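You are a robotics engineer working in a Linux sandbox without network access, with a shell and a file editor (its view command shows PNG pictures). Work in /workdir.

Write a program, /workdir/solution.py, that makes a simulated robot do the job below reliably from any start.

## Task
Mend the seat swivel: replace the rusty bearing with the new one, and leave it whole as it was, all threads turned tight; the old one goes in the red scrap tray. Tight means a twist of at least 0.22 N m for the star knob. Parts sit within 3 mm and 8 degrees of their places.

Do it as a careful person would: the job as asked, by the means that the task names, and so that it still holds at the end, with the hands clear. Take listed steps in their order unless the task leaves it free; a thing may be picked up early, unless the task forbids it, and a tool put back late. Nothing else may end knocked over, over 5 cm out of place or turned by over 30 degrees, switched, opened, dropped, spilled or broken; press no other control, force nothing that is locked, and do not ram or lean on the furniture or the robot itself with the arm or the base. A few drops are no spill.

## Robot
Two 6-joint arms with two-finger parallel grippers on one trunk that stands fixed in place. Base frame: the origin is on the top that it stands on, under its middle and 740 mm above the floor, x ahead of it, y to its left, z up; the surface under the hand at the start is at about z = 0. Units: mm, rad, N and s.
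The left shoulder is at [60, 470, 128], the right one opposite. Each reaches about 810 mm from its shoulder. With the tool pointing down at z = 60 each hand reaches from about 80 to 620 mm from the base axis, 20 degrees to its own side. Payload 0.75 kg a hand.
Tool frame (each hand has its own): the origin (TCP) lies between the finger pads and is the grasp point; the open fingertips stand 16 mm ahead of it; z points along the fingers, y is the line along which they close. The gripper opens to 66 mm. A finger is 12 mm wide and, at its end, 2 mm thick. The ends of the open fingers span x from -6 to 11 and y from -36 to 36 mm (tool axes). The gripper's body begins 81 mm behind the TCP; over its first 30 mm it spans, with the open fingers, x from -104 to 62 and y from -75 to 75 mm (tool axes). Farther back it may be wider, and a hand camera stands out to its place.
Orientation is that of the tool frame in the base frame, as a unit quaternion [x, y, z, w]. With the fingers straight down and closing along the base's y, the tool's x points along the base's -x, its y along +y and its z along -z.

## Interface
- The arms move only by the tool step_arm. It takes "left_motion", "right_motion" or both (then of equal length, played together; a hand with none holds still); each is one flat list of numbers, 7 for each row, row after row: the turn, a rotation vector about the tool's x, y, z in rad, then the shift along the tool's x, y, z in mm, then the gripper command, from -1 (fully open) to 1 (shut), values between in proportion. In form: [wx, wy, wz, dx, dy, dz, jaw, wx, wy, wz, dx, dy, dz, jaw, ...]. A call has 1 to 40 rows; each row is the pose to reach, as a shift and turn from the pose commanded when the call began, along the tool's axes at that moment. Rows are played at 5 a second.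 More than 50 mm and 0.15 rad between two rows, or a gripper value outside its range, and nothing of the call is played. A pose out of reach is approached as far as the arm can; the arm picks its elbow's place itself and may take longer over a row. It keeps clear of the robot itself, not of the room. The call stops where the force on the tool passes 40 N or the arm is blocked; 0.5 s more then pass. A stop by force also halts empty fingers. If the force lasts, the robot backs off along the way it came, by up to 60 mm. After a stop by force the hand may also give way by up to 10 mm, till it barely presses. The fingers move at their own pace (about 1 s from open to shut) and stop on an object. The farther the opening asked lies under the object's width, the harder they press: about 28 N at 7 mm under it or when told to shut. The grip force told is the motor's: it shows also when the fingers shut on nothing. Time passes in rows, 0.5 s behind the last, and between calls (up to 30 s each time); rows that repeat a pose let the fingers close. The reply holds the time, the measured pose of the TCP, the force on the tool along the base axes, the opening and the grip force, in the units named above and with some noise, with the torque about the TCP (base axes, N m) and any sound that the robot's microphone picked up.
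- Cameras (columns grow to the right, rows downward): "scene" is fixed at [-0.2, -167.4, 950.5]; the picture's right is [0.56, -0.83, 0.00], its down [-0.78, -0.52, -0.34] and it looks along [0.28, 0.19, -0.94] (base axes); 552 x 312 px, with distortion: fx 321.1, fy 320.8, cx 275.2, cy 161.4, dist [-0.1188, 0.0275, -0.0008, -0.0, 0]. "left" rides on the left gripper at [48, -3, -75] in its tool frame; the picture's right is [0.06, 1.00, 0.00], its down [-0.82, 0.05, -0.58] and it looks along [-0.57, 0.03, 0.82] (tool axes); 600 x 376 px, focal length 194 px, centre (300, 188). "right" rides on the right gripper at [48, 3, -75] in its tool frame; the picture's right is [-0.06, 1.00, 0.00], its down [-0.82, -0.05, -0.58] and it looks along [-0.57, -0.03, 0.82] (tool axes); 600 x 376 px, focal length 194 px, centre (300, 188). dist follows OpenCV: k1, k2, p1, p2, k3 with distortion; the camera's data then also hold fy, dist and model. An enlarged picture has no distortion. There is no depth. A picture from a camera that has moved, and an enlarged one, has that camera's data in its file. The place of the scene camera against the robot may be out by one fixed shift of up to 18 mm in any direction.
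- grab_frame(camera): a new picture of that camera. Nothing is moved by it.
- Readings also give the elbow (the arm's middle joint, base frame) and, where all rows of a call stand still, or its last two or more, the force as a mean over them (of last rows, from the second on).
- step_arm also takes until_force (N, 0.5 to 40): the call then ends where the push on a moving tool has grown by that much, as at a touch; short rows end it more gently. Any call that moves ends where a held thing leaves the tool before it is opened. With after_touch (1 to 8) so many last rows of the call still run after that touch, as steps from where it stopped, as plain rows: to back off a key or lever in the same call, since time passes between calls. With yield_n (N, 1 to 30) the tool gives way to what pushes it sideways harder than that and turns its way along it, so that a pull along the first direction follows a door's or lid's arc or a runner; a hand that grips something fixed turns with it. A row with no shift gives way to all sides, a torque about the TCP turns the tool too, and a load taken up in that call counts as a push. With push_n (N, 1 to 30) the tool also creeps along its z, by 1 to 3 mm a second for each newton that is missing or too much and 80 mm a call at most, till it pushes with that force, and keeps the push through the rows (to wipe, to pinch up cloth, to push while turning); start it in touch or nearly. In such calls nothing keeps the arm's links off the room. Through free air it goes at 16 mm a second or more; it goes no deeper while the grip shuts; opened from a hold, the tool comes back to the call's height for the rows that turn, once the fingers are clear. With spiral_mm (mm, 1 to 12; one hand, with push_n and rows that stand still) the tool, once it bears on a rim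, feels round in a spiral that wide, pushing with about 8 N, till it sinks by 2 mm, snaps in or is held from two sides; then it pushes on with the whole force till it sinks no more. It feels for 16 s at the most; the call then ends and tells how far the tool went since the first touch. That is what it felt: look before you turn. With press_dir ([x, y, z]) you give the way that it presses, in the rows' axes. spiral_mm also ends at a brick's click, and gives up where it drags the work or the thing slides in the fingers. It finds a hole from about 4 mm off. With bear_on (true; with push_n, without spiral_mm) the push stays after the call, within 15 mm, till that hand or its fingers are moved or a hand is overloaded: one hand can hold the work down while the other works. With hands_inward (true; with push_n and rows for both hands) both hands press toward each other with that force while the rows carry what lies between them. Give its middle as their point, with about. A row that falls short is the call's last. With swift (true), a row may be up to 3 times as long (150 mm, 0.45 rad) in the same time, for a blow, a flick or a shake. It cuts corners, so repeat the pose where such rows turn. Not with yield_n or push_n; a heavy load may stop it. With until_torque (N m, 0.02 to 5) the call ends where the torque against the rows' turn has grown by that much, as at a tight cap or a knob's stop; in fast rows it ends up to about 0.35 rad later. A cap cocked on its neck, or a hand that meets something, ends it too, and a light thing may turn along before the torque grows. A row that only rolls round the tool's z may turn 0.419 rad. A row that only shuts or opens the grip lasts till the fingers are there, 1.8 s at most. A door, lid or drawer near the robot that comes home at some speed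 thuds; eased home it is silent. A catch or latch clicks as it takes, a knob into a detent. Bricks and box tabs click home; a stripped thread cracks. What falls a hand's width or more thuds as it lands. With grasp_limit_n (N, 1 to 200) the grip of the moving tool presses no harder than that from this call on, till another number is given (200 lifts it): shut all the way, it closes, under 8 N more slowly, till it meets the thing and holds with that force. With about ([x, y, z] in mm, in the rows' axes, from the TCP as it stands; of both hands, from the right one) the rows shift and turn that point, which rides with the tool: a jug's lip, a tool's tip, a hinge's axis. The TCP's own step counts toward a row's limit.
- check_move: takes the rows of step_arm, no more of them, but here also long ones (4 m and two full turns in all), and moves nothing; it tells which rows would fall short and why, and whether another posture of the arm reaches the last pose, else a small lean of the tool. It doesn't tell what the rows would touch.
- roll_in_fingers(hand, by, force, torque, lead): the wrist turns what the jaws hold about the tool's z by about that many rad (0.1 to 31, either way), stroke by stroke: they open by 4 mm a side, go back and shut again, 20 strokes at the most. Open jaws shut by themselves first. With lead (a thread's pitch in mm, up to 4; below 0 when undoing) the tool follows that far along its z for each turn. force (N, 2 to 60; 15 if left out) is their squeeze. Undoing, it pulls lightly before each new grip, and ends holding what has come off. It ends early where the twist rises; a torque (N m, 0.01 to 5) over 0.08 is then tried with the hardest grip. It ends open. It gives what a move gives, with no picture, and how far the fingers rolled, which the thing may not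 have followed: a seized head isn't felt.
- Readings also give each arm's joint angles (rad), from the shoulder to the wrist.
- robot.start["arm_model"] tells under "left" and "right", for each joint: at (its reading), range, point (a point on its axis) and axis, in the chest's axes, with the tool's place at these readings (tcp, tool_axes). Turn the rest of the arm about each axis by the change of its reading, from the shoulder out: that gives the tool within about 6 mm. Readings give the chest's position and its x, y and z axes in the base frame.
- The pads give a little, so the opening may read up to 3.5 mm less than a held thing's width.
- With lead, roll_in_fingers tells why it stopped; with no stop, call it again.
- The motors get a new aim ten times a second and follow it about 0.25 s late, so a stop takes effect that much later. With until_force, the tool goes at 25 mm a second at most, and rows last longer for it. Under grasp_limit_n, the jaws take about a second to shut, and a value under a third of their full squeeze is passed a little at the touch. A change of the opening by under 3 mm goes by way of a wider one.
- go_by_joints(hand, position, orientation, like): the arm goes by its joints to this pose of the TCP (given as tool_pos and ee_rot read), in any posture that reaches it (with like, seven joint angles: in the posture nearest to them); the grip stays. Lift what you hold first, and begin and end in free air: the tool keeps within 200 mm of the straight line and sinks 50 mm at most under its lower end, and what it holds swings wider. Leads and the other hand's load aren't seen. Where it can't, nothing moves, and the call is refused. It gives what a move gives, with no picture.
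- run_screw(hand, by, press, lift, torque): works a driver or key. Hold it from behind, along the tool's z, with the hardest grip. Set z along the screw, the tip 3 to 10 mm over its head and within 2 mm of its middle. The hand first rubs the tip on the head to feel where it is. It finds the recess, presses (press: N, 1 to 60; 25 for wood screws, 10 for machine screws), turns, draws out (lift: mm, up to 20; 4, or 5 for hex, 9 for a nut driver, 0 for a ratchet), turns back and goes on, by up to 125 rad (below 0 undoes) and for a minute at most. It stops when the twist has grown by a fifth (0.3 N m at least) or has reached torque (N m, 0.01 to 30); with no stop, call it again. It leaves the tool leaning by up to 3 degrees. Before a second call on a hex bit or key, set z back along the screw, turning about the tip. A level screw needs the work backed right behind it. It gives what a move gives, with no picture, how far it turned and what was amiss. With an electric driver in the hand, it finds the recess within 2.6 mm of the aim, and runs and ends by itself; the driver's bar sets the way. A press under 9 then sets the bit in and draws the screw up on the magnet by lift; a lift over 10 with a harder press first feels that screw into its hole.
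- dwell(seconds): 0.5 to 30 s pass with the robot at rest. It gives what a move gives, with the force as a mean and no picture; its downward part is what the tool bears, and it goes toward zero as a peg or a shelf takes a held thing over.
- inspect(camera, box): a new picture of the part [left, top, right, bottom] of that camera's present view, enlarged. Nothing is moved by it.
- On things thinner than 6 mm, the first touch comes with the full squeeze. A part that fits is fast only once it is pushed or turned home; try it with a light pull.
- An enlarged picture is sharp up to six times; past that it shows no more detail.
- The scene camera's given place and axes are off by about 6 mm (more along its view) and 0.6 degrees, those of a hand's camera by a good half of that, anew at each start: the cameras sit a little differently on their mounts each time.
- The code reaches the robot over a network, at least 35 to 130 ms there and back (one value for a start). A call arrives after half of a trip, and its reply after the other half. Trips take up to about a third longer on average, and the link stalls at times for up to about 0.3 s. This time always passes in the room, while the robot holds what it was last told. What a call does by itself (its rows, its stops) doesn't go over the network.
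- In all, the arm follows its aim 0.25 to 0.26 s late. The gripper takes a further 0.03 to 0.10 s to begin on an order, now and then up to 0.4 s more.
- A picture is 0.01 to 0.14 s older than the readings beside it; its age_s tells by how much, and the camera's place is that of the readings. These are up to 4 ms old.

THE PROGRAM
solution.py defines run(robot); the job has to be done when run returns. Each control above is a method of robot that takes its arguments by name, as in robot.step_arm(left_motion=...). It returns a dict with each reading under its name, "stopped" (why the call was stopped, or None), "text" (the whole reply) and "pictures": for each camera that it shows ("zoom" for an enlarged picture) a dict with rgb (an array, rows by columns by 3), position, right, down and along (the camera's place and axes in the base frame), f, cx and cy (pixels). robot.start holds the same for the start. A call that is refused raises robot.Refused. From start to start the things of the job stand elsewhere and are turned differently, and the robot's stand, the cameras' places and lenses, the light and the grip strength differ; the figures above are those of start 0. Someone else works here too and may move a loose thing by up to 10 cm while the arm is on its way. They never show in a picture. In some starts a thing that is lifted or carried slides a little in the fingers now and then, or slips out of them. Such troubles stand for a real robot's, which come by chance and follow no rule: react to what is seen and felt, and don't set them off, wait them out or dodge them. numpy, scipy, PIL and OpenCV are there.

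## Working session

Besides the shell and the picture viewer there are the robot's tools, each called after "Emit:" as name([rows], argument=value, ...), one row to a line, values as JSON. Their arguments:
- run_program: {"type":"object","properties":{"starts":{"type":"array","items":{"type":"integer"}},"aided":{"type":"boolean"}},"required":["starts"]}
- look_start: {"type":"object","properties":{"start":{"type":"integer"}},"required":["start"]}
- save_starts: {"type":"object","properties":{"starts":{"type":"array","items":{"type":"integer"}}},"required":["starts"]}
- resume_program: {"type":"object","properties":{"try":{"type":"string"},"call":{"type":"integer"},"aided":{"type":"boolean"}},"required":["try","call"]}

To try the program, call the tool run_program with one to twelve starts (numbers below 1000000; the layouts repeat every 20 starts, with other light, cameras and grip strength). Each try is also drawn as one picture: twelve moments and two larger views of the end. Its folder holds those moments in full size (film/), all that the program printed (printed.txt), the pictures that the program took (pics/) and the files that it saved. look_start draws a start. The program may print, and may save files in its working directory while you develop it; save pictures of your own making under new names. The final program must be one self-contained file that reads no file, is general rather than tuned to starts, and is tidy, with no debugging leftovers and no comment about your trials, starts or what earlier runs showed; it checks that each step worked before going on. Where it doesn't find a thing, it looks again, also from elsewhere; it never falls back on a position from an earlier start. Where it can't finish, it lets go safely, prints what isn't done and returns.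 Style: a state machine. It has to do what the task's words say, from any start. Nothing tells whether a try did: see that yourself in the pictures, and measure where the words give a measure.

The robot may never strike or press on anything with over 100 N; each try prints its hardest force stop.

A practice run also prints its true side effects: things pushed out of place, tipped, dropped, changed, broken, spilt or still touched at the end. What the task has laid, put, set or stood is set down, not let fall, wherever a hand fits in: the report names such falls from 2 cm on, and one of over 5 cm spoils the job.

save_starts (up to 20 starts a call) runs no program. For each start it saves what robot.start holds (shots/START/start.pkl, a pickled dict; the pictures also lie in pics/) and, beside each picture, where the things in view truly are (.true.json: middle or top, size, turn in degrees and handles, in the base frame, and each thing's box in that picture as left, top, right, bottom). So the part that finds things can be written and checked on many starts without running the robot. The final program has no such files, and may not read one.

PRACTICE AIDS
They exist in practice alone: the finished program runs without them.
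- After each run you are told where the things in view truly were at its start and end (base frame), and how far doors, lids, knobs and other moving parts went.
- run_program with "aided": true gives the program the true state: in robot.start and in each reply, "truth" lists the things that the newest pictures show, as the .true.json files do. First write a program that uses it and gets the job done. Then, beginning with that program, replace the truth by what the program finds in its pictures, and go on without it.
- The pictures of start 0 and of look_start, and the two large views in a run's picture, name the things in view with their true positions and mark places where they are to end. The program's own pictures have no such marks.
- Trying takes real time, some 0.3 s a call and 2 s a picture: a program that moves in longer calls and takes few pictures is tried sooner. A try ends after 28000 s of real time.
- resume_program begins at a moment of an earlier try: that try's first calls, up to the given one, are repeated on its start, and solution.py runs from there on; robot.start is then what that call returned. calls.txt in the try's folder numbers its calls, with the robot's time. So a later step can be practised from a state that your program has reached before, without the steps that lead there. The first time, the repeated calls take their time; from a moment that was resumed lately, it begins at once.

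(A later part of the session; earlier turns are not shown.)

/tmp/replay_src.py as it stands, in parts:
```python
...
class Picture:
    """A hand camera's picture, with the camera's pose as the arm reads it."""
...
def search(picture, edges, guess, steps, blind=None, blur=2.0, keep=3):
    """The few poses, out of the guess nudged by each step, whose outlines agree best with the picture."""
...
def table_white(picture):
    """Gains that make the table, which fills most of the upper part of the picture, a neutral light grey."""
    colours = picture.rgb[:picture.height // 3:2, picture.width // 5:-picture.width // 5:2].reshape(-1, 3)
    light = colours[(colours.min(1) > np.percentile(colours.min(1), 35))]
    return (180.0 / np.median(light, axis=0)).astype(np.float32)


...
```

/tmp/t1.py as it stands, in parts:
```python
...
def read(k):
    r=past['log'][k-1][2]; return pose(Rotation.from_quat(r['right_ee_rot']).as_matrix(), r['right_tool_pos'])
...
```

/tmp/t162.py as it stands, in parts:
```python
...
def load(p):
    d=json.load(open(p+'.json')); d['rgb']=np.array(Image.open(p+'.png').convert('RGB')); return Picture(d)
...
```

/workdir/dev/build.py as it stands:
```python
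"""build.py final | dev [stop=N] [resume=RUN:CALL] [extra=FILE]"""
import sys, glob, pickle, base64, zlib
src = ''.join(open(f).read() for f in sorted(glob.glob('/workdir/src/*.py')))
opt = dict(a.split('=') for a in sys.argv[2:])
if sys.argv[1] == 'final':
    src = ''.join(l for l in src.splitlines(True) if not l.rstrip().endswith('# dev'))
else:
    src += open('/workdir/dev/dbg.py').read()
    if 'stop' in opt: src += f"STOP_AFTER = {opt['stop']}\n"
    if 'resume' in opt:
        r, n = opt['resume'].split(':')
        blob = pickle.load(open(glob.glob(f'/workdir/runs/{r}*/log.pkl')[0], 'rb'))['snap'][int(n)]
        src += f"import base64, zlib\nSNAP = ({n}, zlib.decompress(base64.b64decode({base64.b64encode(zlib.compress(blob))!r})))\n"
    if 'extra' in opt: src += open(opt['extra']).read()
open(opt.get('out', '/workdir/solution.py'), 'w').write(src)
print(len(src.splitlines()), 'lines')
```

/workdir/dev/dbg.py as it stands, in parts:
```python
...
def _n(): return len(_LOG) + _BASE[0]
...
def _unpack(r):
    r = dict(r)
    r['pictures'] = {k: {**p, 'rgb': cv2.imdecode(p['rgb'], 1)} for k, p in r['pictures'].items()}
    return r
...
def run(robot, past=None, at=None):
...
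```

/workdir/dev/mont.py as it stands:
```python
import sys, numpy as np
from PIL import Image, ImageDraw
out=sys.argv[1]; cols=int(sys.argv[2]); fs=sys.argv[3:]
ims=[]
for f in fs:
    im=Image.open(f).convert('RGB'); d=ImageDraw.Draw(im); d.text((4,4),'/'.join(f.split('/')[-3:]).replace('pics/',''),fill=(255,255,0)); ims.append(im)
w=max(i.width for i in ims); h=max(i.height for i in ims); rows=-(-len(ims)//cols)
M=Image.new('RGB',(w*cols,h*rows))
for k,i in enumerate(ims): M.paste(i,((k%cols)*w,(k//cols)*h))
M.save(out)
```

```bash
cd /workdir; cat > dev/replay_glare.py <<'E'
"""replay_glare.py RUN LEVEL [SRC]: replay with the pictures scaled so that the table reads LEVEL in green, with a pink cast."""
import sys, glob, pickle, os, shutil, re
srcdir = sys.argv[3] if len(sys.argv) > 3 else 'src'
src = ''.join(open(f).read() for f in sorted(glob.glob(f'/workdir/{srcdir}/*.py'))) + open('/workdir/dev/dbg.py').read()
exec(compile(src, '/tmp/replay_src.py', 'exec'))
past = pickle.load(open(glob.glob(f'/workdir/runs/{sys.argv[1]}*/log.pkl')[0], 'rb'))
lev = float(sys.argv[2])
if lev:
    gains = {s: table_white(Picture(_unpack(past['start'])['pictures'][s])) / 180 * lev * np.array([1.14, 1, 0.92]) for s in ('left', 'right')}
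    def glare(r, side):
        for k, p in r['pictures'].items():
            if k != 'scene': p['rgb'] = cv2.imencode('.png', np.clip(cv2.imdecode(p['rgb'], 1) * gains[side or k], 0, 255).astype(np.uint8))[1]
    glare(past['start'], None)
    for n, kw, r in past['log']:
        if 'camera' in kw: glare(r, kw['camera'])
_OUT[0] = f'/workdir/v/rp_{sys.argv[1]}_{sys.argv[2]}_{srcdir[-3:]}'; shutil.rmtree(_OUT[0], True); os.makedirs(_OUT[0])
_print = lambda *a: None
run(None, past)
sh = {}
for l in _TXT:
    m = re.search(r'see (.*?) \d+/\d+=([\d.]+)', l)
    if m: sh.setdefault(m[1], []).append(float(m[2]))
sys.stdout.write(f"{sys.argv[1:]} reached {_n()}/{len(past['log'])} " + ' '.join(f'{k[:9]}:{np.median(v):.2f}/{min(v):.2f}' for k, v in sh.items()) + ' | ' + ' ; '.join(l[:70] for l in _TXT if 'Setback' in l or 'DIVERG' in l) + '\n')
E
(for a in "043_start141 0" "043_start141 235" "043_start136 235" "043_start147 245"; do python dev/replay_glare.py $a; done > /tmp/a.txt 2>&1 &
for a in "043_start141 0" "043_start141 235" "043_start136 235" "043_start147 245"; do python dev/replay_glare.py $a dev/src_043; done > /tmp/b.txt 2>&1; wait); echo NEW; cat /tmp/a.txt; echo OLD; cat /tmp/b.txt
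```

```text
NEW
['043_start141', '0'] reached 540/540 fingers:1.00/1.00 find stan:0.84/0.83 stand:0.98/0.93 spider:0.96/0.87 scrap tra:0.85/0.72 new beari:0.55/0.18 star knob:0.91/0.86 brass col:0.98/0.97 rusty bea:0.94/0.88 | 
['043_start141', '235'] reached 322/540 fingers:1.00/1.00 find stan:0.85/0.83 stand:0.97/0.93 spider:0.96/0.87 scrap tra:0.85/0.72 new beari:0.36/0.00 star knob:0.91/0.90 brass col:0.99/0.98 rusty bea:0.95/0.88 | [322] REPLAY DIVERGES inspect step_arm
['043_start136', '235'] reached 515/515 fingers:0.98/0.98 find stan:0.86/0.85 stand:0.98/0.95 spider:0.97/0.93 scrap tra:0.89/0.87 new beari:0.95/0.00 star knob:0.94/0.90 brass col:1.00/0.97 rusty bea:0.96/0.91 | 
['043_start147', '245'] reached 409/528 fingers:1.00/1.00 find stan:0.81/0.77 stand:0.98/0.95 spider:0.96/0.92 scrap tra:0.86/0.86 new beari:0.94/0.90 star knob:0.94/0.92 brass col:0.99/0.97 rusty bea:0.96/0.91 | [409] REPLAY DIVERGES inspect step_arm
OLD
['043_start141', '0', 'dev/src_043'] reached 540/540 fingers:1.00/1.00 find stan:0.84/0.83 stand:0.98/0.93 spider:0.96/0.87 scrap tra:0.85/0.72 new beari:0.53/0.17 star knob:0.91/0.86 brass col:0.98/0.97 rusty bea:0.94/0.88 | 
['043_start141', '235', 'dev/src_043'] reached 322/540 fingers:1.00/1.00 find stan:0.87/0.86 stand:0.98/0.94 spider:0.95/0.87 scrap tra:0.85/0.72 new beari:0.44/0.00 star knob:0.92/0.89 brass col:0.99/0.98 rusty bea:0.95/0.88 | [322] REPLAY DIVERGES inspect step_arm
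['043_start136', '235', 'dev/src_043'] reached 5/515 fingers:0.66/0.34 find stan:0.00/0.00 | [5] REPLAY DIVERGES grab_frame step_arm
['043_start147', '245', 'dev/src_043'] reached 106/528 fingers:1.00/1.00 find stan:0.88/0.85 stand:0.98/0.97 spider:0.95/0.95 scrap tra:0.84/0.84 new beari:0.91/0.91 star knob:0.93/0.92 | [106] REPLAY DIVERGES step_arm inspect
```

```bash
cd /workdir; tail -12 v/rp_043_start141_235_src/say.txt | cut -c1-170; echo; awk -F'[][]' '$2>=319 && $2<=325' runs/043_start141/say.txt | cut -c1-170; echo; tail -6 v/rp_043_start147_245_src/say.txt | cut -c1-170; awk -F'[][]' '$2>=407 && $2<=411' runs/043_start147/say.txt | cut -c1-170; python dev/mont.py v/gl.png 3 $(ls v/rp_043_start141_235_src/f*new_bearing* | tail -3)
```

```text
[309] seated new bearing [ 0.11 -0.71 56.09] -20.32016681211933
[309] STATE choose new bearing post left t 394.5
[309] plan spider post strain 8.3 right 0.25 0.04
[309] STATE approach spider post right t 394.5
[315]   see spider 491/563=0.87 z 2.4 tint [0.19 0.07] off [-0.15  0.08 -0.25] [-0.39 -0.   -0.08]
[315] spotted spider tip 0.0 [ 175.64 -159.99    2.37] slant 0.0 scrapped True
[317]   see spider 478/498=0.96 z 1.9 tint [0.22 0.08] off [-0.01  0.86 -0.48] [-0.36 -0.02 -0.03]
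[317] spotted spider tip 0.0 [ 175.89 -159.17    1.89] slant 0.0 scrapped True
[317] STATE grasp spider post right t 408.2
[322] REPLAY DIVERGES inspect step_arm
[322] END
[322] PRINT real 31 cpu 34 sim 417.3 pics 90

[319] settle 1 [ 0.31 -0.08 -0.31] [0.56 0.79 0.31] push 4.9
[320] shut spider 39.6 [ 0.46  0.21 -0.16]
[320] STATE lift spider post right t 414.8
[323]   see spider 393/405=0.97 z 28.9 tint [0.19 0.08] off [0.26 0.05 0.03] [-0.05 -0.14  0.02]
[323] STATE carry spider post right t 417.3
[323] held spider slide 0.5 z 0.1 tilt 0.007
[323] aim spider post 5.4 [338.76  -3.23  72.  ]

[404] STATE line_up star knob post right t 550.5
[406]   see stand 221/226=0.98
[406] sight right innov [-0.19 -0.05  0.04] [0.1  0.19 0.16] left [-0.    0.22  0.09] J6 -2.79
[409] REPLAY DIVERGES inspect step_arm
[409] END
[409] PRINT real 37 cpu 40 sim 559.1 pics 93
[409] settle 3 [-0.44  0.23 -0.09] [ 0.35  0.14 -0.76] push 2.8
[410]   see star knob 163/167=0.98 z 125.4 tint [ 0.02 -0.03] off [-0.09 -0.11  0.15] [-0.03  0.05 -0.13]
[411]   see stand 240/246=0.98
[411] sight right innov [-0.   -0.   -0.03] [-0.12 -0.08 -0.08] left [-0.06 -0.03 -0.04] J6 -2.79
[411] held star knob slide 1.6 z 1.5 tilt 0.022
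[411] STATE insert star knob post right t 559.1
```

View /workdir/v/gl.png

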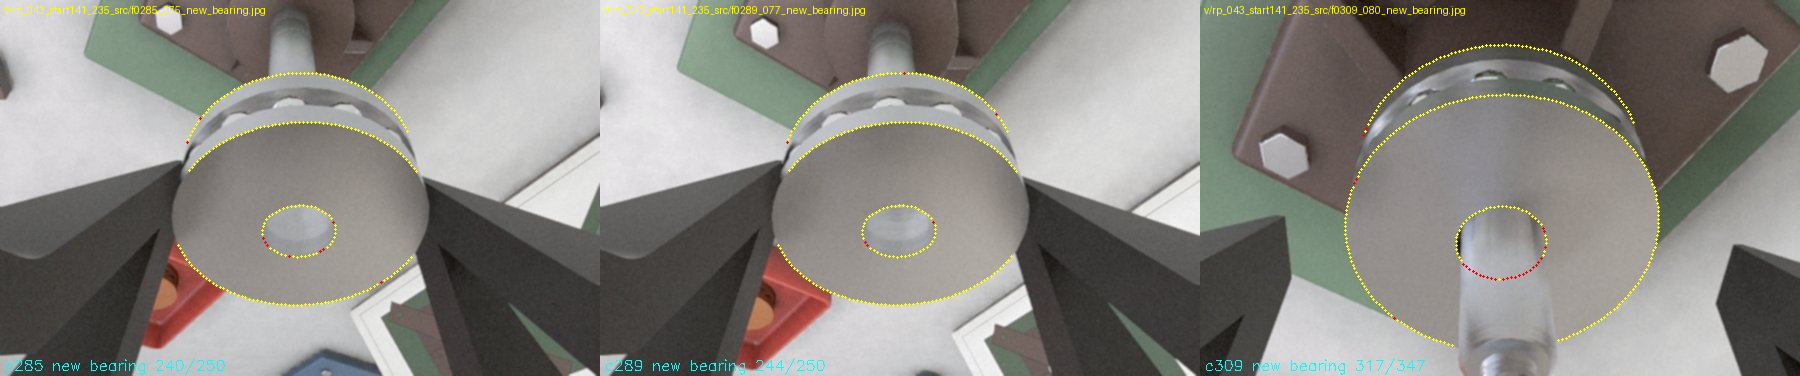

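```bash
cd /workdir && cp solution.py dev/solution_before_045.py && diff -q solution.py dev/final_044.py; python dev/build.py final && cp -r src dev/src_045 && cp solution.py dev/final_045.py && wc -l solution.py && awk 'length>120' solution.py | head; grep -nE 'say\(|show\(|enter\(|# dev|truth|open\(|start[0-9]' solution.py | head; diff dev/final_044.py solution.py
```

```text
1818 lines
1818 solution.py
103a104,106
> CLIPPED = 246
> 
> 
105c108,111
<     """A hand camera's picture, with the camera's pose as the arm reads it."""
---
>     """A hand camera's picture, with the camera's pose as the arm reads it.
> 
>     The gains `white` balance its colours. An overexposed channel counts as the brightest, lest glare take on a tint.
>     """
107,108c113,116
<     def __init__(self, data):
<         self.rgb = cv2.GaussianBlur(np.asarray(data["rgb"], np.float32), (0, 0), 0.7)
---
>     def __init__(self, data, white=1.0):
>         raw = np.asarray(data["rgb"], np.float32)
>         rgb = raw * white
>         self.rgb = cv2.GaussianBlur(np.where(raw > CLIPPED, rgb.max(2, keepdims=True), rgb), (0, 0), 0.7)
114c122
<         self.white, self.camera, self.hand = np.ones(3, np.float32), self.read, []
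---
>         self.camera, self.hand = self.read, []
195c203
<         colour = sum(picture.sample(line + k * across) for k in (-1, 0, 1)) / 3 * picture.white
---
>         colour = sum(picture.sample(line + k * across) for k in (-1, 0, 1)) / 3
292c300
<     soft = cv2.GaussianBlur(picture.rgb, (0, 0), blur / 2) * picture.white
---
>     soft = cv2.GaussianBlur(picture.rgb, (0, 0), blur / 2)
886,887c894,895
<         picture = Picture(data)
<         picture.white, picture.camera = self.white, self.tool @ self.mount
---
>         picture = Picture(data, self.white)
>         picture.camera = self.tool @ self.mount
916c924,925
<     light = colours[(colours.min(1) > np.percentile(colours.min(1), 35))]
---
>     colours = colours[colours.max(1) <= max(CLIPPED, np.percentile(colours.max(1), 10))]
>     light = colours[colours.min(1) >= np.percentile(colours.min(1), 40)]
940c949
<     green = cv2.GaussianBlur((picture.rgb * picture.white) @ GREENER.astype(np.float32), (0, 0), 1) > 9
---
>     green = cv2.GaussianBlur(picture.rgb @ GREENER.astype(np.float32), (0, 0), 1) > 9
966c975
<     return picture.sample(pixels) * picture.white, seen
---
>     return picture.sample(pixels), seen
1016c1025
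<     coloured = thing.has_colour(picture.rgb[shown] * picture.white).sum() > 0.3 * shown.sum()
---
>     coloured = thing.has_colour(picture.rgb[shown]).sum() > 0.3 * shown.sum()
1039c1048
<     return other.has_colour(picture.sample(pixels[None])[0] * picture.white)[seen].sum() > 0.7 * max(seen.sum(), 24)
---
>     return other.has_colour(picture.sample(pixels[None])[0])[seen].sum() > 0.7 * max(seen.sum(), 24)
```

Emit:
run_program(starts=[170,171,172,173,174,175,176,177,178,179,180,181], aided=false)

```text
start 170: the program ran to its end; ended at 756 s after 544 calls; force stops 0; side effects: none; picture: runs/045_start170/film.png
truly, at the start (base frame, mm): new bearing middle [277.0, 287.0, 8.0], turned 125.0 degrees; seat spider middle [349.0, 39.0, 86.0], turned -90.0 degrees; brass collar middle [349.0, 39.0, 105.0], turned -90.0 degrees; star knob middle [349.0, 38.0, 121.0], turned -90.0 degrees; rusty bearing middle [349.0, 39.0, 64.0], turned -90.0 degrees; scrap top [317.0, -230.0, 4.0], turned -79.0 degrees; swivel stand middle [349.0, 39.0, 60.0], turned -90.0 degrees; red scrap tray middle [317.0, -230.0, 15.0], turned -79.0 degrees; leaflet middle [629.0, 45.0, 133.0], turned -96.0 degrees; yellow duster middle [278.0, 528.0, 25.0], its own corners [[382.0, 567.0, 5.0], [330.0, 483.0, 29.0], [223.0, 466.0, 39.0], [223.0, 595.0, 61.0]], 21% lying open; cloth tub middle [389.0, 524.0, 40.0], turned -90.0 degrees
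truly, at the end (base frame, mm): new bearing middle [349.0, 38.0, 64.0], turned 108.0 degrees; seat spider middle [350.0, 39.0, 86.0], turned -90.0 degrees; brass collar middle [350.0, 38.0, 105.0], turned -87.0 degrees; star knob middle [350.0, 40.0, 121.0], turned 53.0 degrees; rusty bearing middle [322.0, -222.0, 12.0], turned -107.0 degrees; scrap top [317.0, -230.0, 4.0], turned -79.0 degrees; red scrap tray middle [317.0, -230.0, 15.0], turned -79.0 degrees; yellow duster middle [278.0, 528.0, 25.0], its own corners [[382.0, 567.0, 5.0], [330.0, 483.0, 29.0], [223.0, 466.0, 39.0], [223.0, 595.0, 61.0]], 21% lying open; cloth tub middle [389.0, 524.0, 40.0], turned -90.0 degrees; orange t-shirt middle [407.0, -579.0, 44.0], its own corners (two of the hem, then the upper outer ends) [[414.0, -673.0, 3.0], [388.0, -568.0, 2.0], [533.0, -659.0, 12.0], [347.0, -647.0, 1.0]], the middle of its top edge [438.0, -469.0, 4.0], 12% lying open; swivel stand middle [349.0, 39.0, 60.0], turned -90.0 degrees; green cloth middle [478.0, 533.0, 34.0], its own corners [[509.0, 530.0, 5.0], [454.0, 448.0, 7.0], [545.0, 455.0, 53.0], [494.0, 630.0, 62.0]], 26% lying open; yoke jig middle [657.0, -361.0, 59.0], turned -90.0 degrees
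The swivel is mended.

start 171: the program ran to its end; ended at 811 s after 561 calls; force stops 0; side effects: none; picture: runs/045_start171/film.png
truly, at the start (base frame, mm): new bearing middle [246.0, 164.0, 8.0], turned -126.0 degrees; seat spider middle [349.0, -11.0, 86.0], turned -90.0 degrees; brass collar middle [349.0, -11.0, 105.0], turned -90.0 degrees; star knob middle [349.0, -12.0, 121.0], turned -90.0 degrees; rusty bearing middle [349.0, -11.0, 64.0], turned -90.0 degrees; scrap top [382.0, -239.0, 4.0], turned -74.0 degrees; swivel stand middle [349.0, -11.0, 60.0], turned -90.0 degrees; red scrap tray middle [382.0, -239.0, 15.0], turned -74.0 degrees; leaflet middle [622.0, -9.0, 133.0], turned -91.0 degrees
truly, at the end (base frame, mm): new bearing middle [349.0, -12.0, 64.0], turned -126.0 degrees; seat spider middle [348.0, -11.0, 86.0], turned -91.0 degrees; brass collar middle [349.0, -10.0, 105.0], turned -91.0 degrees; star knob middle [350.0, -10.0, 121.0], turned 22.0 degrees; rusty bearing middle [384.0, -247.0, 12.0], turned -113.0 degrees; scrap top [384.0, -247.0, 4.0], turned -75.0 degrees; yellow duster middle [278.0, 478.0, 25.0], its own corners [[383.0, 517.0, 5.0], [330.0, 433.0, 29.0], [223.0, 416.0, 39.0], [223.0, 545.0, 61.0]], 21% lying open; red scrap tray middle [384.0, -247.0, 15.0], turned -75.0 degrees; cloth tub middle [389.0, 474.0, 40.0], turned -90.0 degrees; green cloth middle [478.0, 483.0, 34.0], its own corners [[509.0, 480.0, 5.0], [454.0, 398.0, 7.0], [545.0, 405.0, 53.0], [494.0, 580.0, 62.0]], 26% lying open; swivel stand middle [349.0, -11.0, 60.0], turned -90.0 degrees; orange t-shirt middle [407.0, -629.0, 44.0], its own corners (two of the hem, then the upper outer ends) [[414.0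, -723.0, 3.0], [388.0, -618.0, 2.0], [533.0, -709.0, 12.0], [347.0, -697.0, 1.0]], the middle of its top edge [438.0, -519.0, 4.0], 12% lying open
The swivel is mended.

start 172: the program ran to its end; ended at 837 s after 565 calls; force stops 0; side effects: none; picture: runs/045_start172/film.png
truly, at the start (base frame, mm): new bearing middle [326.0, 144.0, 8.0], turned -174.0 degrees; seat spider middle [349.0, -11.0, 86.0], turned -90.0 degrees; brass collar middle [349.0, -11.0, 105.0], turned -90.0 degrees; star knob middle [349.0, -12.0, 121.0], turned -90.0 degrees; rusty bearing middle [349.0, -11.0, 64.0], turned -90.0 degrees; scrap top [364.0, -230.0, 4.0], turned -88.0 degrees; swivel stand middle [349.0, -11.0, 60.0], turned -90.0 degrees; red scrap tray middle [364.0, -230.0, 15.0], turned -88.0 degrees; leaflet middle [614.0, -15.0, 133.0], turned -95.0 degrees
truly, at the end (base frame, mm): new bearing middle [349.0, -12.0, 64.0], turned 177.0 degrees; seat spider middle [348.0, -11.0, 86.0], turned -91.0 degrees; brass collar middle [349.0, -10.0, 105.0], turned -100.0 degrees; star knob middle [350.0, -10.0, 121.0], turned 21.0 degrees; rusty bearing middle [366.0, -230.0, 12.0], turned -110.0 degrees; scrap top [364.0, -229.0, 4.0], turned -88.0 degrees; yellow duster middle [278.0, 478.0, 25.0], its own corners [[383.0, 517.0, 5.0], [330.0, 433.0, 29.0], [223.0, 416.0, 39.0], [223.0, 545.0, 61.0]], 21% lying open; red scrap tray middle [364.0, -229.0, 15.0], turned -88.0 degrees; cloth tub middle [389.0, 474.0, 40.0], turned -90.0 degrees; green cloth middle [478.0, 483.0, 34.0], its own corners [[509.0, 480.0, 5.0], [454.0, 398.0, 7.0], [545.0, 405.0, 53.0], [494.0, 580.0, 62.0]], 26% lying open; swivel stand middle [349.0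, -11.0, 60.0], turned -90.0 degrees; orange t-shirt middle [407.0, -629.0, 44.0], its own corners (two of the hem, then the upper outer ends) [[414.0, -723.0, 3.0], [388.0, -618.0, 2.0], [533.0, -709.0, 12.0], [347.0, -697.0, 1.0]], the middle of its top edge [438.0, -519.0, 4.0], 12% lying open
The swivel is mended.

start 173: the program ran to its end; ended at 742 s after 534 calls; force stops 0; side effects: none; picture: runs/045_start173/film.png
truly, at the start (base frame, mm): new bearing middle [338.0, 290.0, 8.0], turned 170.0 degrees; seat spider middle [349.0, 39.0, 86.0], turned -90.0 degrees; brass collar middle [349.0, 39.0, 105.0], turned -90.0 degrees; star knob middle [349.0, 38.0, 121.0], turned -90.0 degrees; rusty bearing middle [349.0, 39.0, 64.0], turned -90.0 degrees; scrap top [336.0, -190.0, 4.0], turned -87.0 degrees; swivel stand middle [349.0, 39.0, 60.0], turned -90.0 degrees; red scrap tray middle [336.0, -190.0, 15.0], turned -87.0 degrees; leaflet middle [625.0, 29.0, 133.0], turned -84.0 degrees; yellow duster middle [278.0, 528.0, 25.0], its own corners [[382.0, 567.0, 5.0], [330.0, 483.0, 29.0], [223.0, 466.0, 39.0], [223.0, 595.0, 61.0]], 21% lying open
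truly, at the end (base frame, mm): new bearing middle [349.0, 38.0, 64.0], turned 147.0 degrees; seat spider middle [350.0, 39.0, 86.0], turned -90.0 degrees; brass collar middle [349.0, 38.0, 105.0], turned -89.0 degrees; star knob middle [350.0, 40.0, 121.0], turned 52.0 degrees; rusty bearing middle [333.0, -196.0, 12.0], turned -133.0 degrees; scrap top [335.0, -198.0, 4.0], turned -88.0 degrees; red scrap tray middle [335.0, -198.0, 15.0], turned -88.0 degrees; yellow duster middle [278.0, 528.0, 25.0], its own corners [[382.0, 567.0, 5.0], [330.0, 483.0, 29.0], [223.0, 466.0, 39.0], [223.0, 595.0, 61.0]], 21% lying open; cloth tub middle [389.0, 524.0, 40.0], turned -90.0 degrees; orange t-shirt middle [407.0, -579.0, 44.0], its own corners (two of the hem, then the upper outer ends) [[414.0, -673.0, 3.0], [388.0, -568.0, 2.0], [533.0, -659.0, 12.0], [347.0, -647.0, 1.0]], the middle of its top edge [438.0, -469.0, 4.0], 12% lying open; green cloth middle [478.0, 533.0, 34.0], its own corners [[509.0, 530.0, 5.0], [454.0, 448.0, 7.0], [545.0, 455.0, 53.0], [494.0, 630.0, 62.0]], 26% lying open; swivel stand middle [349.0, 39.0, 60.0], turned -90.0 degrees; yoke jig middle [657.0, -361.0, 59.0], turned -90.0 degrees
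Setback: the spider does not go down the post
The swivel is mended.

start 174: the program ran to its end; ended at 755 s after 524 calls; force stops 0; side effects: none; picture: runs/045_start174/film.png
truly, at the start (base frame, mm): new bearing middle [308.0, 147.0, 8.0], turned 9.0 degrees; seat spider middle [349.0, -11.0, 86.0], turned -90.0 degrees; brass collar middle [349.0, -11.0, 105.0], turned -90.0 degrees; star knob middle [349.0, -12.0, 121.0], turned -90.0 degrees; rusty bearing middle [349.0, -11.0, 64.0], turned -90.0 degrees; scrap top [354.0, -272.0, 4.0], turned -105.0 degrees; swivel stand middle [349.0, -11.0, 60.0], turned -90.0 degrees; red scrap tray middle [354.0, -272.0, 15.0], turned -105.0 degrees; leaflet middle [623.0, -42.0, 133.0], turned -96.0 degrees
truly, at the end (base frame, mm): new bearing middle [349.0, -12.0, 64.0], turned 2.0 degrees; seat spider middle [348.0, -10.0, 86.0], turned -90.0 degrees; brass collar middle [349.0, -10.0, 105.0], turned -98.0 degrees; star knob middle [350.0, -10.0, 121.0], turned 24.0 degrees; rusty bearing middle [352.0, -263.0, 12.0], turned -169.0 degrees; scrap top [355.0, -271.0, 4.0], turned -105.0 degrees; red scrap tray middle [355.0, -271.0, 15.0], turned -105.0 degrees; yellow duster middle [278.0, 478.0, 25.0], its own corners [[383.0, 517.0, 5.0], [330.0, 433.0, 29.0], [223.0, 416.0, 39.0], [223.0, 545.0, 61.0]], 21% lying open; cloth tub middle [389.0, 474.0, 40.0], turned -90.0 degrees; green cloth middle [478.0, 483.0, 34.0], its own corners [[509.0, 480.0, 5.0], [454.0, 398.0, 7.0], [545.0, 405.0, 53.0], [494.0, 580.0, 62.0]], 26% lying open; orange t-shirt middle [407.0, -629.0, 44.0], its own corners (two of the hem, then the upper outer ends) [[414.0, -723.0, 3.0], [388.0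, -618.0, 2.0], [533.0, -709.0, 12.0], [347.0, -697.0, 1.0]], the middle of its top edge [438.0, -519.0, 4.0], 12% lying open; swivel stand middle [349.0, -11.0, 60.0], turned -90.0 degrees; yoke jig middle [657.0, -411.0, 59.0], turned -90.0 degrees
The swivel is mended.

start 175: the program ran to its end; ended at 740 s after 525 calls; force stops 0; side effects: none; picture: runs/045_start175/film.png
truly, at the start (base frame, mm): new bearing middle [348.0, 132.0, 8.0], turned -168.0 degrees; seat spider middle [349.0, -11.0, 86.0], turned -90.0 degrees; brass collar middle [349.0, -11.0, 105.0], turned -90.0 degrees; star knob middle [349.0, -12.0, 121.0], turned -90.0 degrees; rusty bearing middle [349.0, -11.0, 64.0], turned -90.0 degrees; scrap top [317.0, -261.0, 4.0], turned -96.0 degrees; red scrap tray middle [317.0, -261.0, 15.0], turned -96.0 degrees; swivel stand middle [349.0, -11.0, 60.0], turned -90.0 degrees; leaflet middle [631.0, 1.0, 133.0], turned -84.0 degrees
truly, at the end (base frame, mm): new bearing middle [349.0, -12.0, 64.0], turned -178.0 degrees; seat spider middle [349.0, -10.0, 86.0], turned -90.0 degrees; brass collar middle [349.0, -10.0, 105.0], turned -102.0 degrees; star knob middle [350.0, -11.0, 121.0], turned 20.0 degrees; rusty bearing middle [318.0, -264.0, 12.0], turned -138.0 degrees; scrap top [317.0, -261.0, 4.0], turned -96.0 degrees; red scrap tray middle [317.0, -261.0, 15.0], turned -96.0 degrees; yellow duster middle [278.0, 478.0, 25.0], its own corners [[383.0, 517.0, 5.0], [331.0, 433.0, 29.0], [223.0, 416.0, 39.0], [223.0, 545.0, 61.0]], 21% lying open; cloth tub middle [389.0, 474.0, 40.0], turned -90.0 degrees; green cloth middle [478.0, 483.0, 34.0], its own corners [[509.0, 479.0, 5.0], [455.0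, 398.0, 7.0], [545.0, 405.0, 53.0], [495.0, 580.0, 62.0]], 26% lying open; swivel stand middle [349.0, -11.0, 60.0], turned -90.0 degrees; orange t-shirt middle [406.0, -629.0, 44.0], its own corners (two of the hem, then the upper outer ends) [[414.0, -723.0, 3.0], [388.0, -619.0, 2.0], [533.0, -710.0, 12.0], [347.0, -697.0, 1.0]], the middle of its top edge [438.0, -519.0, 4.0], 12% lying open
Setback: the brass collar does not go down the post
The swivel is mended.

start 176: the program ran to its end; ended at 687 s after 509 calls; force stops 0; side effects: none; picture: runs/045_start176/film.png
truly, at the start (base frame, mm): new bearing middle [266.0, 201.0, 8.0], turned 63.0 degrees; seat spider middle [349.0, 39.0, 86.0], turned -90.0 degrees; brass collar middle [349.0, 39.0, 105.0], turned -90.0 degrees; star knob middle [349.0, 38.0, 121.0], turned -90.0 degrees; rusty bearing middle [349.0, 39.0, 64.0], turned -90.0 degrees; scrap top [384.0, -204.0, 4.0], turned -103.0 degrees; swivel stand middle [349.0, 39.0, 60.0], turned -90.0 degrees; red scrap tray middle [384.0, -204.0, 15.0], turned -103.0 degrees; leaflet middle [636.0, 77.0, 133.0], turned -94.0 degrees; yellow duster middle [278.0, 528.0, 25.0], its own corners [[382.0, 567.0, 5.0], [330.0, 483.0, 29.0], [223.0, 466.0, 39.0], [223.0, 595.0, 61.0]], 21% lying open; cloth tub middle [389.0, 524.0, 40.0], turned -90.0 degrees
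truly, at the end (base frame, mm): new bearing middle [349.0, 39.0, 64.0], turned 56.0 degrees; seat spider middle [349.0, 39.0, 86.0], turned -90.0 degrees; brass collar middle [350.0, 39.0, 105.0], turned -74.0 degrees; star knob middle [350.0, 40.0, 121.0], turned 53.0 degrees; rusty bearing middle [384.0, -209.0, 12.0], turned -167.0 degrees; scrap top [380.0, -212.0, 4.0], turned -104.0 degrees; red scrap tray middle [380.0, -212.0, 15.0], turned -104.0 degrees; yellow duster middle [278.0, 528.0, 25.0], its own corners [[382.0, 567.0, 5.0], [330.0, 483.0, 29.0], [223.0, 466.0, 39.0], [223.0, 595.0, 61.0]], 21% lying open; cloth tub middle [389.0, 524.0, 40.0], turned -90.0 degrees; orange t-shirt middle [407.0, -579.0, 44.0], its own corners (two of the hem, then the upper outer ends) [[414.0, -673.0, 3.0], [388.0, -568.0, 2.0], [533.0, -659.0, 12.0], [347.0, -647.0, 1.0]], the middle of its top edge [438.0, -469.0, 4.0], 12% lying open; swivel stand middle [349.0, 39.0, 60.0], turned -90.0 degrees; green cloth middle [478.0, 533.0, 34.0], its own corners [[509.0, 530.0, 5.0], [454.0, 448.0, 7.0], [545.0, 455.0, 53.0], [494.0, 630.0, 62.0]], 26% lying open; yoke jig middle [657.0, -361.0, 59.0], turned -90.0 degrees
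The swivel is mended.

start 177: the program ran to its end; ended at 712 s after 504 calls; force stops 0; side effects: none; picture: runs/045_start177/film.png
truly, at the start (base frame, mm): new bearing middle [380.0, 110.0, 8.0], turned 98.0 degrees; seat spider middle [349.0, -11.0, 86.0], turned -90.0 degrees; brass collar middle [349.0, -11.0, 105.0], turned -90.0 degrees; star knob middle [349.0, -12.0, 121.0], turned -90.0 degrees; rusty bearing middle [349.0, -11.0, 64.0], turned -90.0 degrees; scrap top [371.0, -252.0, 4.0], turned -76.0 degrees; red scrap tray middle [371.0, -252.0, 15.0], turned -76.0 degrees; swivel stand middle [349.0, -11.0, 60.0], turned -90.0 degrees; leaflet middle [637.0, 17.0, 133.0], turned -94.0 degrees
truly, at the end (base frame, mm): new bearing middle [349.0, -11.0, 64.0], turned 116.0 degrees; seat spider middle [350.0, -11.0, 86.0], turned -90.0 degrees; brass collar middle [349.0, -12.0, 105.0], turned -100.0 degrees; star knob middle [350.0, -11.0, 121.0], turned 22.0 degrees; rusty bearing middle [374.0, -245.0, 12.0], turned -106.0 degrees; scrap top [371.0, -252.0, 4.0], turned -76.0 degrees; yellow duster middle [278.0, 478.0, 25.0], its own corners [[383.0, 517.0, 5.0], [331.0, 433.0, 29.0], [223.0, 416.0, 39.0], [223.0, 545.0, 61.0]], 21% lying open; red scrap tray middle [371.0, -252.0, 15.0], turned -76.0 degrees; cloth tub middle [389.0, 474.0, 40.0], turned -90.0 degrees; green cloth middle [478.0, 483.0, 34.0], its own corners [[509.0, 479.0, 5.0], [455.0, 398.0, 7.0], [545.0, 405.0, 53.0], [495.0, 580.0, 62.0]], 26% lying open; orange t-shirt middle [406.0, -629.0, 44.0], its own corners (two of the hem, then the upper outer ends) [[414.0, -723.0, 3.0], [388.0, -619.0, 2.0], [533.0, -710.0, 12.0], [347.0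, -697.0, 1.0]], the middle of its top edge [438.0, -519.0, 4.0], 12% lying open; swivel stand middle [349.0, -11.0, 60.0], turned -90.0 degrees
The swivel is mended.

start 178: the program ran to its end; ended at 840 s after 554 calls; force stops 0; side effects: none; picture: runs/045_start178/film.png
truly, at the start (base frame, mm): new bearing middle [210.0, 144.0, 8.0], turned -44.0 degrees; seat spider middle [349.0, -11.0, 86.0], turned -90.0 degrees; brass collar middle [349.0, -11.0, 105.0], turned -90.0 degrees; star knob middle [349.0, -12.0, 121.0], turned -90.0 degrees; rusty bearing middle [349.0, -11.0, 64.0], turned -90.0 degrees; scrap top [316.0, -258.0, 4.0], turned -108.0 degrees; red scrap tray middle [316.0, -258.0, 15.0], turned -108.0 degrees; swivel stand middle [349.0, -11.0, 60.0], turned -90.0 degrees; leaflet middle [614.0, -6.0, 133.0], turned -84.0 degrees
truly, at the end (base frame, mm): new bearing middle [349.0, -11.0, 64.0], turned -41.0 degrees; seat spider middle [349.0, -10.0, 86.0], turned -90.0 degrees; brass collar middle [349.0, -11.0, 105.0], turned -99.0 degrees; star knob middle [350.0, -10.0, 121.0], turned 24.0 degrees; rusty bearing middle [317.0, -254.0, 12.0], turned -165.0 degrees; scrap top [316.0, -258.0, 4.0], turned -108.0 degrees; red scrap tray middle [316.0, -258.0, 15.0], turned -108.0 degrees; yellow duster middle [278.0, 478.0, 25.0], its own corners [[383.0, 517.0, 5.0], [330.0, 433.0, 29.0], [223.0, 416.0, 39.0], [223.0, 545.0, 61.0]], 21% lying open; cloth tub middle [389.0, 474.0, 40.0], turned -90.0 degrees; green cloth middle [478.0, 483.0, 34.0], its own corners [[509.0, 480.0, 5.0], [454.0, 398.0, 7.0], [545.0, 405.0, 53.0], [494.0, 580.0, 62.0]], 26% lying open; orange t-shirt middle [407.0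, -629.0, 44.0], its own corners (two of the hem, then the upper outer ends) [[414.0, -723.0, 3.0], [388.0, -618.0, 2.0], [533.0, -709.0, 12.0], [347.0, -697.0, 1.0]], the middle of its top edge [438.0, -519.0, 4.0], 12% lying open; swivel stand middle [349.0, -11.0, 60.0], turned -90.0 degrees
Setback: the spider does not sit in its place
The swivel is mended.

start 179: the program ran to its end; ended at 726 s after 493 calls; force stops 0; side effects: none; picture: runs/045_start179/film.png
truly, at the start (base frame, mm): new bearing middle [345.0, 180.0, 8.0], turned -180.0 degrees; seat spider middle [349.0, 39.0, 86.0], turned -90.0 degrees; brass collar middle [349.0, 39.0, 105.0], turned -90.0 degrees; star knob middle [349.0, 38.0, 121.0], turned -90.0 degrees; rusty bearing middle [349.0, 39.0, 64.0], turned -90.0 degrees; scrap top [343.0, -190.0, 4.0], turned -60.0 degrees; swivel stand middle [349.0, 39.0, 60.0], turned -90.0 degrees; red scrap tray middle [343.0, -190.0, 15.0], turned -60.0 degrees; leaflet middle [645.0, 44.0, 133.0], turned -88.0 degrees
truly, at the end (base frame, mm): new bearing middle [349.0, 38.0, 64.0], turned 140.0 degrees; seat spider middle [350.0, 39.0, 86.0], turned -90.0 degrees; brass collar middle [349.0, 38.0, 105.0], turned -80.0 degrees; star knob middle [350.0, 40.0, 121.0], turned 50.0 degrees; rusty bearing middle [344.0, -185.0, 12.0], turned -105.0 degrees; scrap top [342.0, -191.0, 4.0], turned -59.0 degrees; red scrap tray middle [342.0, -191.0, 15.0], turned -59.0 degrees; cloth tub middle [389.0, 524.0, 40.0], turned -90.0 degrees; orange t-shirt middle [406.0, -579.0, 44.0], its own corners (two of the hem, then the upper outer ends) [[414.0, -673.0, 3.0], [388.0, -569.0, 2.0], [533.0, -660.0, 12.0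], [347.0, -647.0, 1.0]], the middle of its top edge [438.0, -469.0, 4.0], 12% lying open; swivel stand middle [349.0, 39.0, 60.0], turned -90.0 degrees; green cloth middle [478.0, 533.0, 34.0], its own corners [[509.0, 529.0, 5.0], [455.0, 448.0, 7.0], [545.0, 455.0, 53.0], [495.0, 630.0, 62.0]], 26% lying open; yoke jig middle [657.0, -361.0, 59.0], turned -90.0 degrees
The swivel is mended.

start 180: the program ran to its end; ended at 821 s after 540 calls; force stops 0; side effects: none; picture: runs/045_start180/film.png
truly, at the start (base frame, mm): new bearing middle [274.0, 179.0, 8.0], turned -180.0 degrees; seat spider middle [349.0, -11.0, 86.0], turned -90.0 degrees; brass collar middle [349.0, -11.0, 105.0], turned -90.0 degrees; star knob middle [349.0, -12.0, 121.0], turned -90.0 degrees; rusty bearing middle [349.0, -11.0, 64.0], turned -90.0 degrees; scrap top [315.0, -278.0, 4.0], turned -117.0 degrees; swivel stand middle [349.0, -11.0, 60.0], turned -90.0 degrees; red scrap tray middle [315.0, -278.0, 15.0], turned -117.0 degrees; leaflet middle [645.0, -19.0, 133.0], turned -88.0 degrees
truly, at the end (base frame, mm): new bearing middle [349.0, -11.0, 64.0], turned 176.0 degrees; seat spider middle [349.0, -11.0, 86.0], turned -90.0 degrees; brass collar middle [349.0, -10.0, 105.0], turned -66.0 degrees; star knob middle [350.0, -10.0, 121.0], turned 18.0 degrees; rusty bearing middle [318.0, -283.0, 12.0], turned -141.0 degrees; scrap top [316.0, -278.0, 4.0], turned -117.0 degrees; red scrap tray middle [316.0, -278.0, 15.0], turned -117.0 degrees; yellow duster middle [278.0, 478.0, 25.0], its own corners [[383.0, 517.0, 5.0], [330.0, 433.0, 29.0], [223.0, 416.0, 39.0], [223.0, 545.0, 61.0]], 21% lying open; cloth tub middle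 [389.0, 474.0, 40.0], turned -90.0 degrees; green cloth middle [478.0, 483.0, 34.0], its own corners [[509.0, 480.0, 5.0], [454.0, 398.0, 7.0], [545.0, 405.0, 53.0], [494.0, 580.0, 62.0]], 26% lying open; orange t-shirt middle [407.0, -629.0, 44.0], its own corners (two of the hem, then the upper outer ends) [[414.0, -723.0, 3.0], [388.0, -618.0, 2.0], [533.0, -709.0, 12.0], [347.0, -697.0, 1.0]], the middle of its top edge [438.0, -519.0, 4.0], 12% lying open; swivel stand middle [349.0, -11.0, 60.0], turned -90.0 degrees; yoke jig middle [657.0, -411.0, 59.0], turned -90.0 degrees
The swivel is mended.

start 181: the program ran to its end; ended at 725 s after 535 calls; force stops 0; side effects: none; picture: runs/045_start181/film.png
truly, at the start (base frame, mm): new bearing middle [434.0, 145.0, 8.0], turned -83.0 degrees; seat spider middle [349.0, -11.0, 86.0], turned -90.0 degrees; brass collar middle [349.0, -11.0, 105.0], turned -90.0 degrees; star knob middle [349.0, -12.0, 121.0], turned -90.0 degrees; rusty bearing middle [349.0, -11.0, 64.0], turned -90.0 degrees; scrap top [368.0, -249.0, 4.0], turned -93.0 degrees; swivel stand middle [349.0, -11.0, 60.0], turned -90.0 degrees; red scrap tray middle [368.0, -249.0, 15.0], turned -93.0 degrees; leaflet middle [639.0, 8.0, 133.0], turned -89.0 degrees
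truly, at the end (base frame, mm): new bearing middle [349.0, -11.0, 64.0], turned -102.0 degrees; seat spider middle [350.0, -10.0, 86.0], turned -90.0 degrees; brass collar middle [349.0, -10.0, 105.0], turned -101.0 degrees; star knob middle [350.0, -11.0, 121.0], turned 15.0 degrees; rusty bearing middle [368.0, -245.0, 12.0], turned -108.0 degrees; scrap top [368.0, -249.0, 4.0], turned -93.0 degrees; yellow duster middle [278.0, 478.0, 25.0], its own corners [[383.0, 517.0, 5.0], [330.0, 433.0, 29.0], [223.0, 416.0, 39.0], [223.0, 545.0, 61.0]], 21% lying open; red scrap tray middle [368.0, -249.0, 15.0], turned -93.0 degrees; cloth tub middle [389.0, 474.0, 40.0], turned -90.0 degrees; green cloth middle [478.0, 483.0, 34.0], its own corners [[509.0, 480.0, 5.0], [454.0, 398.0, 7.0], [545.0, 405.0, 53.0], [494.0, 580.0, 62.0]], 26% lying open; swivel stand middle [349.0, -11.0, 60.0], turned -90.0 degrees; orange t-shirt middle [407.0, -629.0, 44.0], its own corners (two of the hem, then the upper outer ends) [[414.0, -723.0, 3.0], [388.0, -618.0, 2.0], [533.0, -709.0, 12.0], [347.0, -697.0, 1.0]], the middle of its top edge [438.0, -519.0, 4.0], 12% lying open
The swivel is mended.
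```

```bash
cd /workdir && for k in 170 171 172 173 174 175 176 177 178 179 180 181; do echo "== $k: $(cat runs/045_start$k/printed.txt | tr '\n' '|')"; done; ls runs/045_start178 runs/045_start178/film; cat dev/mont.py
```

```text
== 170: The swivel is mended.|
== 171: The swivel is mended.|
== 172: The swivel is mended.|
== 173: Setback: the spider does not go down the post|The swivel is mended.|
== 174: The swivel is mended.|
== 175: Setback: the brass collar does not go down the post|The swivel is mended.|
== 176: The swivel is mended.|
== 177: The swivel is mended.|
== 178: Setback: the spider does not sit in its place|The swivel is mended.|
== 179: The swivel is mended.|
== 180: The swivel is mended.|
== 181: The swivel is mended.|
runs/045_start178:
calls.txt
film
film.png
pics
printed.txt
solution.py

runs/045_start178/film:
00_0s.png
01_37s.png
02_75s.png
03_100s.png
04_141s.png
05_198s.png
06_279s.png
07_383s.png
08_529s.png
09_618s.png
10_729s.png
11_840s.png
import sys, numpy as np
from PIL import Image, ImageDraw
out=sys.argv[1]; cols=int(sys.argv[2]); fs=sys.argv[3:]
ims=[]
for f in fs:
    im=Image.open(f).convert('RGB'); d=ImageDraw.Draw(im); d.text((4,4),'/'.join(f.split('/')[-3:]).replace('pics/',''),fill=(255,255,0)); ims.append(im)
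w=max(i.width for i in ims); h=max(i.height for i in ims); rows=-(-len(ims)//cols)
M=Image.new('RGB',(w*cols,h*rows))
for k,i in enumerate(ims): M.paste(i,((k%cols)*w,(k//cols)*h))
M.save(out)
```

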